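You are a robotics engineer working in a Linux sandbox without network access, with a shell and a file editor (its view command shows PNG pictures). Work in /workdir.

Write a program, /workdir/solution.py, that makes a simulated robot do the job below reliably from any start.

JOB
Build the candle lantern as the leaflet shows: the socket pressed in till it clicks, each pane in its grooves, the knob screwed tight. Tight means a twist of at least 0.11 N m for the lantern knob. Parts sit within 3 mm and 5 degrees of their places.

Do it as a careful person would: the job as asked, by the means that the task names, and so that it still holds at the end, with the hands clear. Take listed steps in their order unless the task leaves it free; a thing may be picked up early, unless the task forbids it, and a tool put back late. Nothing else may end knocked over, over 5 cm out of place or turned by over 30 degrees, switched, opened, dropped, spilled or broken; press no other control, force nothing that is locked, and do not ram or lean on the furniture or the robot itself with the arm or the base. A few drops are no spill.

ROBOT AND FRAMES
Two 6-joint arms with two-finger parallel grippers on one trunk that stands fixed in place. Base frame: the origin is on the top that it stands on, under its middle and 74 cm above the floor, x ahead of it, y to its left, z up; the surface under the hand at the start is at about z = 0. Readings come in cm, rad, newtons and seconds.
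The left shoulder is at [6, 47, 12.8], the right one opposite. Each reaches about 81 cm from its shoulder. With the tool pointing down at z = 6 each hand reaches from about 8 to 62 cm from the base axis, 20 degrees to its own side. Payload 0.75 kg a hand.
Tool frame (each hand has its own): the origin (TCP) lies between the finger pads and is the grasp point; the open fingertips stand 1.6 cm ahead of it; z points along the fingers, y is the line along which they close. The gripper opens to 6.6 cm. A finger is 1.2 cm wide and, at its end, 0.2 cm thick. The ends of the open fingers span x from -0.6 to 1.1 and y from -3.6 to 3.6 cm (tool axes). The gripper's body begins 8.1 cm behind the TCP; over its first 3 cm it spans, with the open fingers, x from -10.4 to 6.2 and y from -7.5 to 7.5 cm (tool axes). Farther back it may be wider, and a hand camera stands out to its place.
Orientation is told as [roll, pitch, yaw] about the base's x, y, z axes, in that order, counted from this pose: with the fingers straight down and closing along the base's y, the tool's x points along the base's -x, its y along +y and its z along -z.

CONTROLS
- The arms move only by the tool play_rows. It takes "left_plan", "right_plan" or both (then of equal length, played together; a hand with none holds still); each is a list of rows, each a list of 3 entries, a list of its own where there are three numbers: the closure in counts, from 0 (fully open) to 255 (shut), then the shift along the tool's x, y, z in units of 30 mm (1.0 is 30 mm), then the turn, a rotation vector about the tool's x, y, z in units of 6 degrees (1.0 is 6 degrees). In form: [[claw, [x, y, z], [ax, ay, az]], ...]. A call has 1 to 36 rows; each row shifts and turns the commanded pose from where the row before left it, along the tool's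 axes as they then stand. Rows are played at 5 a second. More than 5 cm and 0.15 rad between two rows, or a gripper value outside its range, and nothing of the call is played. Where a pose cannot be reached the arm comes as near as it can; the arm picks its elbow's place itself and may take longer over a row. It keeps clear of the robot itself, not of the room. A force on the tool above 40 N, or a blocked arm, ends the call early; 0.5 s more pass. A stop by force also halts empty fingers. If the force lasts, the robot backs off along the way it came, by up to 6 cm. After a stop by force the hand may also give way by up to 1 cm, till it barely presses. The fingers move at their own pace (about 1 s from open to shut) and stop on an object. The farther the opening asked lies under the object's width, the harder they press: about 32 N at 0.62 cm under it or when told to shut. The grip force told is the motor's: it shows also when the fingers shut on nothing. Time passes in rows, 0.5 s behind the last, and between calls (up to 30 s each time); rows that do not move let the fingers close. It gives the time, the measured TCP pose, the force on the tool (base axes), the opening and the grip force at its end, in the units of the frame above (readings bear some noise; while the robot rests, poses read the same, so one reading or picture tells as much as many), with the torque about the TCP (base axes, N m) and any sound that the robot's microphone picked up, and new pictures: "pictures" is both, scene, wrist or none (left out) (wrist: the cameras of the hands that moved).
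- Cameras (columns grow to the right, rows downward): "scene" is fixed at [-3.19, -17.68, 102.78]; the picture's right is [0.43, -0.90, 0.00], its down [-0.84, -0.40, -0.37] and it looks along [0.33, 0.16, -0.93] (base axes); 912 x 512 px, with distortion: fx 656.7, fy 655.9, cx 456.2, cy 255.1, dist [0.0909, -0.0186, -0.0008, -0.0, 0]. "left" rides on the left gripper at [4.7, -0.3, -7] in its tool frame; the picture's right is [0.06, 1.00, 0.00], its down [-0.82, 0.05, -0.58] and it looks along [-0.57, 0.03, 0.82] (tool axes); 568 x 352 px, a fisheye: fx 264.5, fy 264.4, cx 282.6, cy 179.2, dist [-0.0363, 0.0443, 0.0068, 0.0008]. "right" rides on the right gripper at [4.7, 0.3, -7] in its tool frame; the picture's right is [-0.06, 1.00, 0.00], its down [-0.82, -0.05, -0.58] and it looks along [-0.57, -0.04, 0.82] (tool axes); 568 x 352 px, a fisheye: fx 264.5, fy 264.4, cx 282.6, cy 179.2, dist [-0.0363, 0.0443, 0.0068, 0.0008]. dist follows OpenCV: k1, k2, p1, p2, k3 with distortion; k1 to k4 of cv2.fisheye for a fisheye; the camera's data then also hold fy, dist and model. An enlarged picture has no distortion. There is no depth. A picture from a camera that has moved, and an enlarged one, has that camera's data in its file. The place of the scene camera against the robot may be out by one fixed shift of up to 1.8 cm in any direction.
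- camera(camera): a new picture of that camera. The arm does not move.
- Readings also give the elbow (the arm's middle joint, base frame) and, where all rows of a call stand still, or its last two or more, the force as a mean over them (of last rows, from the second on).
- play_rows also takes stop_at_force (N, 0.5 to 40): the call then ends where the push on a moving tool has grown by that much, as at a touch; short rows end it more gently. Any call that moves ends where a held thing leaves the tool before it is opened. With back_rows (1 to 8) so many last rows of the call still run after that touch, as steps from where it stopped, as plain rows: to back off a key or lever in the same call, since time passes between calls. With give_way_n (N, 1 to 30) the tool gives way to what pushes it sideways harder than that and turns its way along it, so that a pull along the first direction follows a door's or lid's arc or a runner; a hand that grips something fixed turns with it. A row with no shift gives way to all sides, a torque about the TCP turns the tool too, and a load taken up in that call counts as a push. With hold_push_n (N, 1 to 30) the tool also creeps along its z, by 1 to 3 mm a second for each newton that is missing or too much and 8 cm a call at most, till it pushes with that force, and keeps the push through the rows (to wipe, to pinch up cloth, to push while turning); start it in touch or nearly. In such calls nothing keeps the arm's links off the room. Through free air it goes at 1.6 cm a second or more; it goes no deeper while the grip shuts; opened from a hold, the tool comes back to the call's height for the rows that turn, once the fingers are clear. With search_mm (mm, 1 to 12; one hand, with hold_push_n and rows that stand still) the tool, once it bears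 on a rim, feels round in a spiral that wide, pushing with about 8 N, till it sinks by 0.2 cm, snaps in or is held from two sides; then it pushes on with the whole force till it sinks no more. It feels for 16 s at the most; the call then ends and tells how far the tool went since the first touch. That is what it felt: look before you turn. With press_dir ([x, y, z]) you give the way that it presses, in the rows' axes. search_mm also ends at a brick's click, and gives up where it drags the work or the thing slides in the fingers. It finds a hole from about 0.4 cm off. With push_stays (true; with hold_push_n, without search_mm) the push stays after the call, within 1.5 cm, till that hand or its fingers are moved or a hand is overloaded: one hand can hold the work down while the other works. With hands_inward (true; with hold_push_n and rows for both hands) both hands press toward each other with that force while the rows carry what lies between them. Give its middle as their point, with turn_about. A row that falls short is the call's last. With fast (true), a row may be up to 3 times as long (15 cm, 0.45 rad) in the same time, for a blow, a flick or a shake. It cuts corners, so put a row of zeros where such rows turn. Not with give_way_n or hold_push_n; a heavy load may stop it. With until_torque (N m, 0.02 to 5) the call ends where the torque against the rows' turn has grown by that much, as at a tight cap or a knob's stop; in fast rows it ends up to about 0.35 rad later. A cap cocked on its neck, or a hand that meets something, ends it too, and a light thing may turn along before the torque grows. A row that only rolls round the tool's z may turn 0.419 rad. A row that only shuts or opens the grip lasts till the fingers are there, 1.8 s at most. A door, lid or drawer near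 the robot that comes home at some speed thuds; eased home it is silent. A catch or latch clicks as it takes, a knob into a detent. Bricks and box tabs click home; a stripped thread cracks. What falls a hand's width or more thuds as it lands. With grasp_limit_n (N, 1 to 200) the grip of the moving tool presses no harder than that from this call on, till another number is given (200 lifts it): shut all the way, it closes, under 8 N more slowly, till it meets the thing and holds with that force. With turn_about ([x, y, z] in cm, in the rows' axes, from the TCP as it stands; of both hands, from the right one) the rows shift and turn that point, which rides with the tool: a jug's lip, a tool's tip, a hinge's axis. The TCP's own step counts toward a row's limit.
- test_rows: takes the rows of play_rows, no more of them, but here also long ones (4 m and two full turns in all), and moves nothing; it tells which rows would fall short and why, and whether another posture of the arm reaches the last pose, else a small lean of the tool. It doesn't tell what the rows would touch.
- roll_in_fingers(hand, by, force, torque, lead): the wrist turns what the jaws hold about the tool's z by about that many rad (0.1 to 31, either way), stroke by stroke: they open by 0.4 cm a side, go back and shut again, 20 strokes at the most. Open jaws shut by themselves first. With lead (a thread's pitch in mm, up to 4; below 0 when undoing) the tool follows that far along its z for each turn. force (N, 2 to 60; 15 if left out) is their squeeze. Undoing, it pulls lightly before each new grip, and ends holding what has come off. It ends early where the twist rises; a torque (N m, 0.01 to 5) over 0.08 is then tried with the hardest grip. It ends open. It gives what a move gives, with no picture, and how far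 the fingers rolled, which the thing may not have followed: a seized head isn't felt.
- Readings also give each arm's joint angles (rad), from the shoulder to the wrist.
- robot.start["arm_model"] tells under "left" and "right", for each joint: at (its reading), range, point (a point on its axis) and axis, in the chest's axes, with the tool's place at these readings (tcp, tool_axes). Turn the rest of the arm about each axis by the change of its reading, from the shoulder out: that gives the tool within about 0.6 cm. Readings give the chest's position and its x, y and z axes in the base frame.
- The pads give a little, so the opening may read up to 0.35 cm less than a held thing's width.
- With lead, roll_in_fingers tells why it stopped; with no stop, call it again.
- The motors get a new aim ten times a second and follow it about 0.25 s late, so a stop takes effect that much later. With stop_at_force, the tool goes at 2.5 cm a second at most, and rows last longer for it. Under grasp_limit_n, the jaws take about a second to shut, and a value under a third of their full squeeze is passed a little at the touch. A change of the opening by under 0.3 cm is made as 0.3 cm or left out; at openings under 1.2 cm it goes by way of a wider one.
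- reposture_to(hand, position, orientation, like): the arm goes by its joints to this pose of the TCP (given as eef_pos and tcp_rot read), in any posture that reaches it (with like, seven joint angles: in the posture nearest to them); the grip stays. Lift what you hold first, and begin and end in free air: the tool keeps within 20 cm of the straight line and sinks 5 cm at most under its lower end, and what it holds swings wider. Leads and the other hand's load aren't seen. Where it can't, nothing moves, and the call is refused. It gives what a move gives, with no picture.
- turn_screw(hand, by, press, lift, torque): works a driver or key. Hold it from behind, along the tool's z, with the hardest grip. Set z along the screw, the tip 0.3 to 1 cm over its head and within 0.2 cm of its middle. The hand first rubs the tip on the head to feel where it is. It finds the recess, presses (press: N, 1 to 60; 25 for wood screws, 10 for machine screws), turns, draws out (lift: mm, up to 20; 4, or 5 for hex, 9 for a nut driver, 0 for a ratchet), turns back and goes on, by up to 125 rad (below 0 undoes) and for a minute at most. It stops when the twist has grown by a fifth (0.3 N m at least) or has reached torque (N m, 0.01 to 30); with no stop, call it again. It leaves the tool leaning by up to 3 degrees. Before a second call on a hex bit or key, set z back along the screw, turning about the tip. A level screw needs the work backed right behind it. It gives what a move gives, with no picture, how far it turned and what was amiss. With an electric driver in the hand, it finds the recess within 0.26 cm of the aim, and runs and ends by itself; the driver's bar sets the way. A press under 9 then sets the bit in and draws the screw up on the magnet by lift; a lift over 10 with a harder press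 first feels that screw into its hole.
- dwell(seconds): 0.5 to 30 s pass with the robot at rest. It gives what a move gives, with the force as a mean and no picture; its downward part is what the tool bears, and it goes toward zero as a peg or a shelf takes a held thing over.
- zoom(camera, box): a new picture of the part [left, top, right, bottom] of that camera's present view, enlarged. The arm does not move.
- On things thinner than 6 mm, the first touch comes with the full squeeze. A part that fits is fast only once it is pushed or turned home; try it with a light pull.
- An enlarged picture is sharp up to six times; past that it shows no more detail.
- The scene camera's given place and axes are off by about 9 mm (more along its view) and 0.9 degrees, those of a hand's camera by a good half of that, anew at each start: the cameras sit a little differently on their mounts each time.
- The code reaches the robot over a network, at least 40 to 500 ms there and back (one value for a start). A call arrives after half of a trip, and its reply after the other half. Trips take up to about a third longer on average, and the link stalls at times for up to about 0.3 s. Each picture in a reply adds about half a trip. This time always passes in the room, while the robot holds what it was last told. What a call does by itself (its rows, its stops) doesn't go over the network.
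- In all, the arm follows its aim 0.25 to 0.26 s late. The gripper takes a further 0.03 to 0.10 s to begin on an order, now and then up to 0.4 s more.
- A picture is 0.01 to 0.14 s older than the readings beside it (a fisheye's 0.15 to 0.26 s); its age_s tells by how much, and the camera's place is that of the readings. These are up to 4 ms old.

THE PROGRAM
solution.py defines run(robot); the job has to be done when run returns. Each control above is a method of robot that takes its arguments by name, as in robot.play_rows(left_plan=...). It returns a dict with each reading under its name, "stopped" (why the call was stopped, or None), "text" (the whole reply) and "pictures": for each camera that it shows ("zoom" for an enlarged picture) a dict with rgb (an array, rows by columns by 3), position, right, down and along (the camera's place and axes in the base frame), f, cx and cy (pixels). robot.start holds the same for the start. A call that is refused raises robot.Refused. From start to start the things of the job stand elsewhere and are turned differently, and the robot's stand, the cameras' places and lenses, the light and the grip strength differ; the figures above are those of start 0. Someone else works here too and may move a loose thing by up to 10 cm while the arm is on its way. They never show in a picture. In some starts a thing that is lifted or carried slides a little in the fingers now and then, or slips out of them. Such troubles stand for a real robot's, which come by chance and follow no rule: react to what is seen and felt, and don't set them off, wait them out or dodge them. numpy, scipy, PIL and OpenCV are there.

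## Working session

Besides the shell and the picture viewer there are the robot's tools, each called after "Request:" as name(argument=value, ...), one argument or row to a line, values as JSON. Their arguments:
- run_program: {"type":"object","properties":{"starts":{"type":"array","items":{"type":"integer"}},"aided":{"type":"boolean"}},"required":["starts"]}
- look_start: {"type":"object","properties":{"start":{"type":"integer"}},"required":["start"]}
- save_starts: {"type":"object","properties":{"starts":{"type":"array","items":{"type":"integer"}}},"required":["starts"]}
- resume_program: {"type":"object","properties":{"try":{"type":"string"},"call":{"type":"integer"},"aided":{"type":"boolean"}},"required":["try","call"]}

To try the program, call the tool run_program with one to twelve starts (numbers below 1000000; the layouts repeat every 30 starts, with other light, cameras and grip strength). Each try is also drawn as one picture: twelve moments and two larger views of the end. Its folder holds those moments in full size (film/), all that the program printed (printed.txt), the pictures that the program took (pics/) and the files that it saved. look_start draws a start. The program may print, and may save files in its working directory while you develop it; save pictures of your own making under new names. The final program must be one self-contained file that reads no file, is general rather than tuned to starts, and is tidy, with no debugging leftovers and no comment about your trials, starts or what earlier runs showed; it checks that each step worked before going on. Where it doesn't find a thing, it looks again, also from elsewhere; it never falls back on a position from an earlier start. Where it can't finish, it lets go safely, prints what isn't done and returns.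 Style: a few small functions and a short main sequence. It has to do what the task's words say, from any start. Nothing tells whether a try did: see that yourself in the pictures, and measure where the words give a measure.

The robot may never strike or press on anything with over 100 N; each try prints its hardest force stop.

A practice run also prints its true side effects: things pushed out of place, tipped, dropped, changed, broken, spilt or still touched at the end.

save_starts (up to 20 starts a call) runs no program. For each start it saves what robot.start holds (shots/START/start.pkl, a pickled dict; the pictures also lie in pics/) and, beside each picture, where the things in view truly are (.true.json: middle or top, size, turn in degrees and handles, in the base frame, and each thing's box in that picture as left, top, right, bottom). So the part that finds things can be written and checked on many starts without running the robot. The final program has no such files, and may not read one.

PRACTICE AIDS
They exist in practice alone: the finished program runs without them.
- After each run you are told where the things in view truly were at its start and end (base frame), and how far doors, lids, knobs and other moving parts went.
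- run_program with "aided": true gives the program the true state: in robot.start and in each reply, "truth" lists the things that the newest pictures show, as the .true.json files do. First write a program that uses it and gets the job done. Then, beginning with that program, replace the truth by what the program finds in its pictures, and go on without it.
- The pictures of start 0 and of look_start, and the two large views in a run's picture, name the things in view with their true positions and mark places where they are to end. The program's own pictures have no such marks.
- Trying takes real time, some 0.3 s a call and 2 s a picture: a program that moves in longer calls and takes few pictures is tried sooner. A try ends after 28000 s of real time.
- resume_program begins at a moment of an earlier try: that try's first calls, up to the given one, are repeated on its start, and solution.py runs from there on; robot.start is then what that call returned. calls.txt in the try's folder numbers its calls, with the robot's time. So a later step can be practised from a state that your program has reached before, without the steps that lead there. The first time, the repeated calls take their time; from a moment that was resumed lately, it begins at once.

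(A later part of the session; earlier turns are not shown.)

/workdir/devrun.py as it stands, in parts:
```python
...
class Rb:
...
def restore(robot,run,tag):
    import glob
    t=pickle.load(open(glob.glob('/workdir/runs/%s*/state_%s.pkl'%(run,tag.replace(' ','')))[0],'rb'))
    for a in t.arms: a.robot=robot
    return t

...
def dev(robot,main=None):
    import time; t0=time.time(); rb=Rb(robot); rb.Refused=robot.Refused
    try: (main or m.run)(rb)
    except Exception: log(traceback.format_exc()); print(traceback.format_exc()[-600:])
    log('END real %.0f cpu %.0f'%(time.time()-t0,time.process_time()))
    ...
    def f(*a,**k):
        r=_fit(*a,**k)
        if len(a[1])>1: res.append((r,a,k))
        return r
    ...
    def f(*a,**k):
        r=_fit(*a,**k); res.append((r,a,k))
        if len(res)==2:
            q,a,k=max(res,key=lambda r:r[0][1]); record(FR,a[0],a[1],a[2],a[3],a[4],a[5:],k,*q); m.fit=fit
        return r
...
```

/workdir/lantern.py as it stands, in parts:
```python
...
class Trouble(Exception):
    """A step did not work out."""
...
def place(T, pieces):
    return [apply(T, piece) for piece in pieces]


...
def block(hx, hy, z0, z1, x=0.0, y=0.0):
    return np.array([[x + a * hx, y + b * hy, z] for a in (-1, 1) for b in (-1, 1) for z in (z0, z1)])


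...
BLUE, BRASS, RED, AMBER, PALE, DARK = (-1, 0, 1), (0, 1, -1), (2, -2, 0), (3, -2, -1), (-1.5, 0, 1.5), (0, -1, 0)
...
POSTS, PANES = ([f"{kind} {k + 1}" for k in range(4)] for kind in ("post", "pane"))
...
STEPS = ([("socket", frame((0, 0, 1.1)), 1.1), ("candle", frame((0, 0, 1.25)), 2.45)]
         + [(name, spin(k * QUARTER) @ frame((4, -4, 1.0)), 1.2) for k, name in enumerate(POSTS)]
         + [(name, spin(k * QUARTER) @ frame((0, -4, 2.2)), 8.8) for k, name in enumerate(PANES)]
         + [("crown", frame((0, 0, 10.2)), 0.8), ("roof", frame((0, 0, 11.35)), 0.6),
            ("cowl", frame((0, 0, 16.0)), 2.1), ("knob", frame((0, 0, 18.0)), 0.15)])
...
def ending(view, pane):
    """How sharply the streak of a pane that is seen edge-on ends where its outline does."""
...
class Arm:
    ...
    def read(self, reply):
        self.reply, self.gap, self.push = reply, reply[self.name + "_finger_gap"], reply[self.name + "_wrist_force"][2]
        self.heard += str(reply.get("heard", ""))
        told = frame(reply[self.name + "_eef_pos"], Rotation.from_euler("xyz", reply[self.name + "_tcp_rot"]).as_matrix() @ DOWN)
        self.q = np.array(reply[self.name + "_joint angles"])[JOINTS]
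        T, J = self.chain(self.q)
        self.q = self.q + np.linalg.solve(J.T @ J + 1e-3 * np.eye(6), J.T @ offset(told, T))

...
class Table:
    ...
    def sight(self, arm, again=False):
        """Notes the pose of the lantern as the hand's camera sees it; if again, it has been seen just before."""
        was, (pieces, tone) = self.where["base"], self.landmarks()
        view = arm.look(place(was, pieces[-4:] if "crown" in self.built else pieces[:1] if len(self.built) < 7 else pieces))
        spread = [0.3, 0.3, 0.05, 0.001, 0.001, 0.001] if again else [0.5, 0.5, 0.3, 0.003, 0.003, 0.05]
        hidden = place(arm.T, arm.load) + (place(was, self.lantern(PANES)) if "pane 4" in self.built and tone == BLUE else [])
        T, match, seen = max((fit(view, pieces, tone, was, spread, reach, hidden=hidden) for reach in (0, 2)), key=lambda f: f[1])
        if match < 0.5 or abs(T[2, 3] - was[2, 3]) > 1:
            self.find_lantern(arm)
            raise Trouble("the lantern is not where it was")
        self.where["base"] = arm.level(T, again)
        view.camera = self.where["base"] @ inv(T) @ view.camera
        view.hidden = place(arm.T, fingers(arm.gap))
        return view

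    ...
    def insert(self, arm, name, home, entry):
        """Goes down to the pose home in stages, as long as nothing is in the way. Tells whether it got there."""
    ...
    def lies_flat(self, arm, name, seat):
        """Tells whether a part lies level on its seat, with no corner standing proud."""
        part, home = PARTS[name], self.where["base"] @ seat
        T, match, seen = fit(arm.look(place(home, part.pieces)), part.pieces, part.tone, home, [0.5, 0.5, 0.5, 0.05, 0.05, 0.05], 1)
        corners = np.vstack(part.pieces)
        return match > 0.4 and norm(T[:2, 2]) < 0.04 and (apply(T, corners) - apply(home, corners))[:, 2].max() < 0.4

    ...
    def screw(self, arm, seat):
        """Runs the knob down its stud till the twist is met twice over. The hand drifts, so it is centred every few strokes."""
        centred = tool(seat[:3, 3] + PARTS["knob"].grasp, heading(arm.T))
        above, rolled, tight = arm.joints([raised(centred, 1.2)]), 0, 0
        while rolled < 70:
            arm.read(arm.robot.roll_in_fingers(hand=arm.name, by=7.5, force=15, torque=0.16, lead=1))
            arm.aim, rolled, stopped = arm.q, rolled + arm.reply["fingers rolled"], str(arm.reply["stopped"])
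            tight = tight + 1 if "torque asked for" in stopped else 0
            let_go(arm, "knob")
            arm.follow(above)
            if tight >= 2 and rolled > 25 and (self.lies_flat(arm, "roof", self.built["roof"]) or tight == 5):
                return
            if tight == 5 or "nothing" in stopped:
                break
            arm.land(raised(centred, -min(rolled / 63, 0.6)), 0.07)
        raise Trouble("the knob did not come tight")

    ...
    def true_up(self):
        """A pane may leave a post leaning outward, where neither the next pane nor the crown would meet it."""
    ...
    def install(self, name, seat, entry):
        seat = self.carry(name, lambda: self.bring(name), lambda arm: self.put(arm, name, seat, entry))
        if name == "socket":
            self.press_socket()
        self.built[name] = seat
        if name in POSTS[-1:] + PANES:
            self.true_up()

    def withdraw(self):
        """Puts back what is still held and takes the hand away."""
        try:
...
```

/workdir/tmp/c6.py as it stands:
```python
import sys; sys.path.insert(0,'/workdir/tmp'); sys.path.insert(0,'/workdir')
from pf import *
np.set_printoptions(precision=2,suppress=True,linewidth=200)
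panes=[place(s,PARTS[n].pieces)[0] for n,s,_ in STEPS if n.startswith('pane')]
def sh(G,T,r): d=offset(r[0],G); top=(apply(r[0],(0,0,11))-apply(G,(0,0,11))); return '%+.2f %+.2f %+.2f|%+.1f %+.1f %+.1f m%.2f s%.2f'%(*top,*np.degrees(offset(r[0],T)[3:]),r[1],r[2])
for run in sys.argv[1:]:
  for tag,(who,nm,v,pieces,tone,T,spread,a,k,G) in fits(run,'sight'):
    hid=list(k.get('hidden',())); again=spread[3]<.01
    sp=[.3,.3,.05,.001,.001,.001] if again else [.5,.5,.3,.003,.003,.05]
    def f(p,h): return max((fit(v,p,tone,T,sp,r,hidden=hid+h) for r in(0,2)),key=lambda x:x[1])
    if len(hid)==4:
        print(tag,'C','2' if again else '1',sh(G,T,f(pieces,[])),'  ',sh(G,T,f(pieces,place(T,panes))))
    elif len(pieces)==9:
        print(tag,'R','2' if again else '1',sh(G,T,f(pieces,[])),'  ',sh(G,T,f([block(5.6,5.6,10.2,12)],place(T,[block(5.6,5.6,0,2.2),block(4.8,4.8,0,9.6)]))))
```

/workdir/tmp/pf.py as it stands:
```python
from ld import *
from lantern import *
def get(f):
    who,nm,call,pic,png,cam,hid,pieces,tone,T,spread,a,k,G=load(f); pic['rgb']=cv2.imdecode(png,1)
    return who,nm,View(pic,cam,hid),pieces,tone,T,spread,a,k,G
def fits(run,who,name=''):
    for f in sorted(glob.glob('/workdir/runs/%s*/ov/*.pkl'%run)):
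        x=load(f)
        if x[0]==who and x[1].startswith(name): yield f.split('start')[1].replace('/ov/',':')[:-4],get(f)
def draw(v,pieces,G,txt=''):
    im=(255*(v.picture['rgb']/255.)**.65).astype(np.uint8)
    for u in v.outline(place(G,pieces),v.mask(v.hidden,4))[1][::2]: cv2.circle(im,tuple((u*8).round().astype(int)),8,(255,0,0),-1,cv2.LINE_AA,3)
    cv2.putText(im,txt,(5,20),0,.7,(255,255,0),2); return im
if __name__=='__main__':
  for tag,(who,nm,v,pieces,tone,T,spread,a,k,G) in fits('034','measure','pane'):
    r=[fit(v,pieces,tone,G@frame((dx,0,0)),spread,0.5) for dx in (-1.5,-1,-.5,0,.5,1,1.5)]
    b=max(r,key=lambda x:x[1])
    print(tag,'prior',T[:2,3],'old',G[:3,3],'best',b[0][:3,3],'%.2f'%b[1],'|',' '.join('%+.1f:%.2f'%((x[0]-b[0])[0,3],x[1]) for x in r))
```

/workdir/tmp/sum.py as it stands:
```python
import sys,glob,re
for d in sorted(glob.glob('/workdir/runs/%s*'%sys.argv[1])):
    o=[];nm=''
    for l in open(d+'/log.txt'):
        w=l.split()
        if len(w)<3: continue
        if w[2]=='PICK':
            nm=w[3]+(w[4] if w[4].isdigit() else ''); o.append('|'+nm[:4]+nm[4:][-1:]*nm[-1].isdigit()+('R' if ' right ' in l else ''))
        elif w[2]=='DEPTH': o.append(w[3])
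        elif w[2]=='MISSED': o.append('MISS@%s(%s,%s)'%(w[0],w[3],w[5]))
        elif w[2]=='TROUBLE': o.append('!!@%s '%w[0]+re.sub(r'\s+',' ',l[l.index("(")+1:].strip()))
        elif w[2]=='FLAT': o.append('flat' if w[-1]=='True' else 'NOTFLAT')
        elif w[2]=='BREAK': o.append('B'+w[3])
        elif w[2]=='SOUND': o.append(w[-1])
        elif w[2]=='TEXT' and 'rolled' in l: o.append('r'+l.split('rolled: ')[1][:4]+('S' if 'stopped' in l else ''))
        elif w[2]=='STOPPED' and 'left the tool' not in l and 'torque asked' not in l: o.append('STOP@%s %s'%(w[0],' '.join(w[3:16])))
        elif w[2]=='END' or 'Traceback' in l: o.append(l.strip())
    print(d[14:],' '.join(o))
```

```bash
cd /workdir && python - <<'E'
s=open('lantern.py').read()
def rep(a,b):
    global s
    assert s.count(a)==1,(s.count(a),a)
    s=s.replace(a,b)
rep('''if "pane 4" in self.built and tone == BLUE else [])''','''if arm.load and "pane 4" in self.built and tone == BLUE else [])''')
rep("        while rolled < 70:\n","        for _ in range(16):\n")
rep('''            if tight >= 2 and rolled > 25 and (self.lies_flat(arm, "roof", self.built["roof"]) or tight == 5):
                return
            if tight == 5 or "nothing" in stopped:
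''','''            if tight >= 2 and rolled > 25 and (tight == 4 or self.lies_flat(arm, "roof", self.built["roof"])):
                return
            if tight == 4 or "nothing" in stopped:
''')
rep('''        if name in POSTS[-1:] + PANES:
            self.true_up()
''','''        if name in POSTS[-1:] + PANES:
            self.true_up()
        if name == "knob" and not self.lies_flat(self.left, "roof", self.built.pop("roof")):
            raise Trouble("the roof has come off its seat")
''')
open('lantern.py','w').write(s)
s=open('tmp/sum.py').read()
s=s.replace("        elif w[2]=='BREAK'","        elif w[2]=='LEANS': o.append('L%.2f'%max(abs(float(x)) for y in w[3:] for x in y.split(',')))\n        elif w[2]=='PINCH': o.append('PINCH'+w[4])\n        elif w[2]=='BREAK'")
open('tmp/sum.py','w').write(s)
s=open('tmp/c6.py').read()
s=s.replace("f([block(5.6,5.6,10.2,12)],place(T,[block(5.6,5.6,0,2.2),block(4.8,4.8,0,9.6)]))","f(pieces,place(T,panes))")
open('tmp/c6.py','w').write(s)
E
python tmp/c6.py 040 | grep ' R ' | sort -k2,3 -s | cut -c1-11,57-; cat > solution.py <<'E'
import sys; sys.path.insert(0, '/workdir')
from devrun import dev, restore, log, m, np
def main(rb):
    t=restore(rb,'040_start74','crown')
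    t.true_up()
    for step in m.STEPS[-4:]: t.install(*step)
    t.withdraw()
def run(robot):
    dev(robot,main)
E
grep "SAVED crown" runs/040_start74/log.txt
```

```text
69:080 R 1    +0.03 +0.03 +0.01|+0.1 -0.1 -0.2 m0.78 s0.53
72:091 R 1    -0.03 +0.02 -0.01|+0.1 +0.0 -0.1 m0.75 s0.51
73:084 R 1    +0.00 +0.03 -0.02|+0.1 +0.0 -0.2 m0.77 s0.52
74:092 R 1    -0.12 +0.13 -0.34|+0.0 -0.2 +2.4 m0.62 s0.54
75:086 R 1    +0.02 +0.01 +0.01|-0.1 +0.2 +0.2 m0.79 s0.54
76:085 R 1    +0.00 +0.01 +0.00|+0.2 +0.1 +0.0 m0.81 s0.52
77:084 R 1    +0.01 +0.04 +0.01|+0.2 +0.2 -0.2 m0.75 s0.52
77:087 R 1    -0.01 -0.04 -0.00|-0.1 +0.1 -0.1 m0.88 s0.54
77:091 R 1    +0.02 -0.02 +0.01|-0.1 +0.1 -0.6 m0.82 s0.53
79:083 R 1    +0.01 +0.03 +0.02|+0.2 +0.2 -0.3 m0.77 s0.55
69:081 R 2    -0.01 -0.00 -0.00|+0.0 -0.0 +0.1 m0.92 s0.42
72:092 R 2    -0.00 -0.00 +0.00|+0.0 -0.0 +0.1 m0.97 s0.41
73:085 R 2    -0.01 -0.01 -0.00|+0.0 -0.0 +0.2 m0.87 s0.44
74:093 R 2    +0.00 +0.01 -0.01|-0.0 -0.0 -0.1 m0.76 s0.44
75:087 R 2    +0.00 -0.00 +0.00|-0.0 +0.0 +0.0 m0.94 s0.43
76:086 R 2    -0.00 -0.00 +0.00|+0.0 -0.0 +0.1 m0.92 s0.44
77:085 R 2    -0.00 -0.00 -0.00|+0.0 -0.0 +0.1 m0.95 s0.43
77:092 R 2    -0.00 -0.00 +0.00|+0.0 -0.0 +0.1 m0.88 s0.41
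79:084 R 2    -0.00 -0.01 +0.00|+0.0 -0.0 +0.1 m0.92 s0.44
330  626 SAVED crown call 330
```

Request:
resume_program(
  try="040_start74",
  call=330,
)

```text
start 74: the program ran to its end; ended at 1243 s after 239 calls; force stops 0; side effects: none; picture: runs/044_start74/film.png
truly, at the start (base frame, cm): lantern base middle [36.1, -4.8, 1.1], turned -104.0 degrees; votive candle middle [16.4, -3.7, 2.9], turned -146.0 degrees; grooved post middle [25.5, 23.9, 5.5], turned 90.0 degrees; amber pane middle [38.5, 23.8, 4.4], turned 0.0 degrees; grooved post middle [25.5, 19.3, 5.5], turned 90.0 degrees; amber pane middle [38.5, 19.4, 4.4], turned 0.0 degrees; grooved post middle [25.5, 14.7, 5.5], turned 90.0 degrees; amber pane middle [38.5, 14.8, 4.4], turned 0.0 degrees; grooved post middle [25.5, 10.1, 5.5], turned 90.0 degrees; amber pane middle [38.5, 10.0, 4.4], turned 0.0 degrees; crown frame middle [23.0, -27.1, 0.9], turned 167.0 degrees; lantern roof middle [35.3, -54.5, 3.4], turned 22.0 degrees; copper cowl middle [36.9, -26.3, 0.8], turned -177.0 degrees; candle socket middle [20.6, 29.9, 1.3], turned 91.0 degrees; lantern knob middle [43.7, -16.4, 1.2], turned 167.0 degrees; lantern leaflet middle [62.3, -10.1, 13.3], turned -92.0 degrees
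truly, at the end (base frame, cm): lantern base middle [12.4, 17.5, 1.1], turned 146.0 degrees; votive candle middle [12.4, 17.5, 4.3], turned -59.0 degrees; grooved post middle [13.4, 12.0, 6.0], turned 56.0 degrees; amber pane middle [10.1, 14.2, 6.1], turned -35.0 degrees; grooved post middle [17.9, 18.6, 6.0], turned 146.0 degrees; amber pane middle [15.7, 15.2, 6.1], turned -125.0 degrees; grooved post middle [11.3, 23.1, 6.0], turned -125.0 degrees; grooved post middle [6.8, 16.5, 6.0], turned -34.0 degrees; amber pane middle [9.0, 19.8, 6.1], turned -125.0 degrees; crown frame middle [12.4, 17.5, 11.1], turned -124.0 degrees; lantern roof middle [12.4, 17.5, 14.7], turned 147.0 degrees; copper cowl middle [12.4, 17.5, 16.5], turned -146.0 degrees; candle socket middle [12.4, 17.5, 2.3], turned -168.0 degrees; lantern knob middle [12.4, 17.5, 18.4], turned 143.0 degrees; pouring pan middle [26.5, 49.0, 1.1], turned -90.0 degrees; wick bridge middle [34.5, 49.0, 0.8], turned -90.0 degrees
crown: a part slipped from the fingers
cowl: a part slipped from the fingers
```

```bash
cd /workdir
python tmp/sum.py 044; awk '/SAVED crown/{exit} 1' runs/044_start74/log.txt | cut -c1-170; awk '/SAVED knob/{p=1} p' runs/044_start74/log.txt | grep -E "TEXT|land|lies" | tail -20 | cut -c1-170
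```

```text
044_start74 L0.36 PINCH4 L0.03 |crowR !!@31 'a part slipped from the fingers') right [ 19.33 -25.01 11.51] 0.0 |crowR |crow -0.32 flat |roofR |roof 0.00 flat |cowlR !!@125 'a part slipped from the fingers') right [15.99 -0.93 4.5 ] 0.0 |cowlR |cowl -0.07 |knobR |knob -0.07 r7.50 r7.50 r7.50 r7.50 r7.50 r2.21S r0.20S flat flat 239 1243 END real 865 cpu 17
  3  629 fit#1 sight  p [11.99 17.47 -0.17] d [ 0.03 -0.11 -0.08] [-0.05 -0.06 -0.03] match 0.67 seen 1.00 f 625
  3  629  lean left [-0.61  0.   -2.72]
  3  629 fit#2 leans post 1 p [13.06 11.94  0.83] d [ 0. -0. -0.] [ 1.36 -0.74  0.13] match 0.77 seen 0.53 f 625
  3  629 fit#3 leans post 2 p [17.52 18.58  0.83] d [-0. -0.  0.] [0.05 0.06 0.09] match 0.87 seen 0.40 f 625
  3  629 fit#4 leans post 3 p [10.88 23.04  0.83] d [-0. -0. -0.] [-0.05 -0.02  0.08] match 0.87 seen 0.40 f 625
  3  629 fit#5 leans post 4 p [ 6.42 16.4   0.83] d [-0.  0. -0.] [ 1.5  -1.45 -0.27] match 0.70 seen 0.55 f 625
  3  629 LEANS +0.03,-0.27 -0.00,-0.01 +0.01,-0.00 +0.36,-0.07
  3  629 PINCH post 4 1.5707963267948966
  5  636 fit#6 sight  p [12.06 17.74 -0.19] d [ 0.09  0.25 -0.02] [0.18 0.16 0.14] match 0.65 seen 0.84 f 469
  5  636  lean left [-0.77 -0.17 -2.72]
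  6  638  land left n 1 miss 0.169 dz 0.05
  7  638 fit#7 sight  p [12.13 17.71 -0.19] d [ 0.03  0.02 -0.01] [-0.    0.01 -0.  ] match 0.62 seen 0.80 f 422
  7  638  lean left [-0.79 -0.17 -2.72]
 12  648  land left n 4 miss 0.027 dz 0.01
 13  649  grip left 1.52 30.9 [ 6.84 16.45 11.79]
 18  654 fit#8 sight  p [12.1  17.58 -0.12] d [-0.03 -0.13  0.07] [ 0.14 -0.2  -0.07] match 0.71 seen 1.00 f 632
 18  654  lean left [-0.56 -0.27 -2.72]
 18  654 fit#9 leans post 1 p [13.11 11.97  0.88] d [-0. -0. -0.] [ 0.08  0.14 -0.29] match 0.77 seen 0.54 f 632
 18  654 fit#10 leans post 2 p [17.57 18.61  0.88] d [-0. -0. -0.] [0.02 0.07 0.14] match 0.83 seen 0.53 f 632
 18  654 fit#11 leans post 3 p [10.93 23.07  0.88] d [ 0. -0. -0.] [0.05 0.01 0.04] match 0.84 seen 0.38 f 632
 18  654 fit#12 leans post 4 p [ 6.47 16.43  0.88] d [-0.  0.  0.] [-0.09 -0.1  -0.1 ] match 0.87 seen 0.40 f 632
 18  654 LEANS +0.03,+0.00 +0.00,-0.01 -0.01,+0.01 -0.00,-0.02
174  947  land right n 1 miss 0.079 dz 0.02
189  982  land left n 2 miss 0.055 dz 0.16
197  994  land left n 1 miss 0.190 dz -0.28
199  996  land left n 1 miss 0.047 dz 0.01
202 1030 TEXT roll_in_fingers [12.14, 17.07, 19.68] fingers rolled: 7.505 | strokes: 4
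206 1037  land left n 2 miss 0.012 dz -0.05
207 1069 TEXT roll_in_fingers [12.1, 17.31, 19.92] fingers rolled: 7.505 | strokes: 4
212 1079  land left n 3 miss 0.079 dz 0.04
213 1110 TEXT roll_in_fingers [12.08, 17.28, 19.93] fingers rolled: 7.505 | strokes: 4
217 1118  land left n 2 miss 0.041 dz -0.08
218 1149 TEXT roll_in_fingers [12.01, 17.34, 19.73] fingers rolled: 7.505 | strokes: 4
221 1155  land left n 1 miss 0.046 dz -0.22
222 1186 TEXT roll_in_fingers [12.11, 17.3, 19.41] fingers rolled: 7.505 | strokes: 4
226 1194  land left n 2 miss 0.015 dz 0.13
227 1212 TEXT roll_in_fingers [12.18, 17.44, 19.37] fingers rolled: 2.217 | strokes: 3 | stopped: the twist at the wrist rose to the torque asked for
231 1220  land left n 2 miss 0.066 dz -0.01
232 1233 TEXT roll_in_fingers [12.13, 17.45, 19.49] fingers rolled: 0.209 | strokes: 2 | stopped: the twist at the wrist rose to the torque asked for
235 1235 fit#47 lies_flat roof p [12.11 17.42 11.24] d [ 0.05 -0.01  0.02] [-0.22  0.22  0.75] match 1.00 seen 0.95 f 441
238 1237 fit#48 lies_flat roof p [12.1  17.37 11.27] d [ 0.04 -0.06  0.04] [-0.29  0.24  0.75] match 0.99 seen 1.00 f 516
```

```bash
cd /workdir && ls && cp lantern.py tmp/lantern_v6.py && wc -l lantern.py && cat tmp/solution_dev.py
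```

```text
__pycache__
core.py
dev.py
devrun.py
lantern.py
pics
runs
shots
solution.py
start0
tmp
vis.py
1080 lantern.py
import sys; sys.path.insert(0, '/workdir')
from devrun import dev
def run(robot):
    dev(robot)
```

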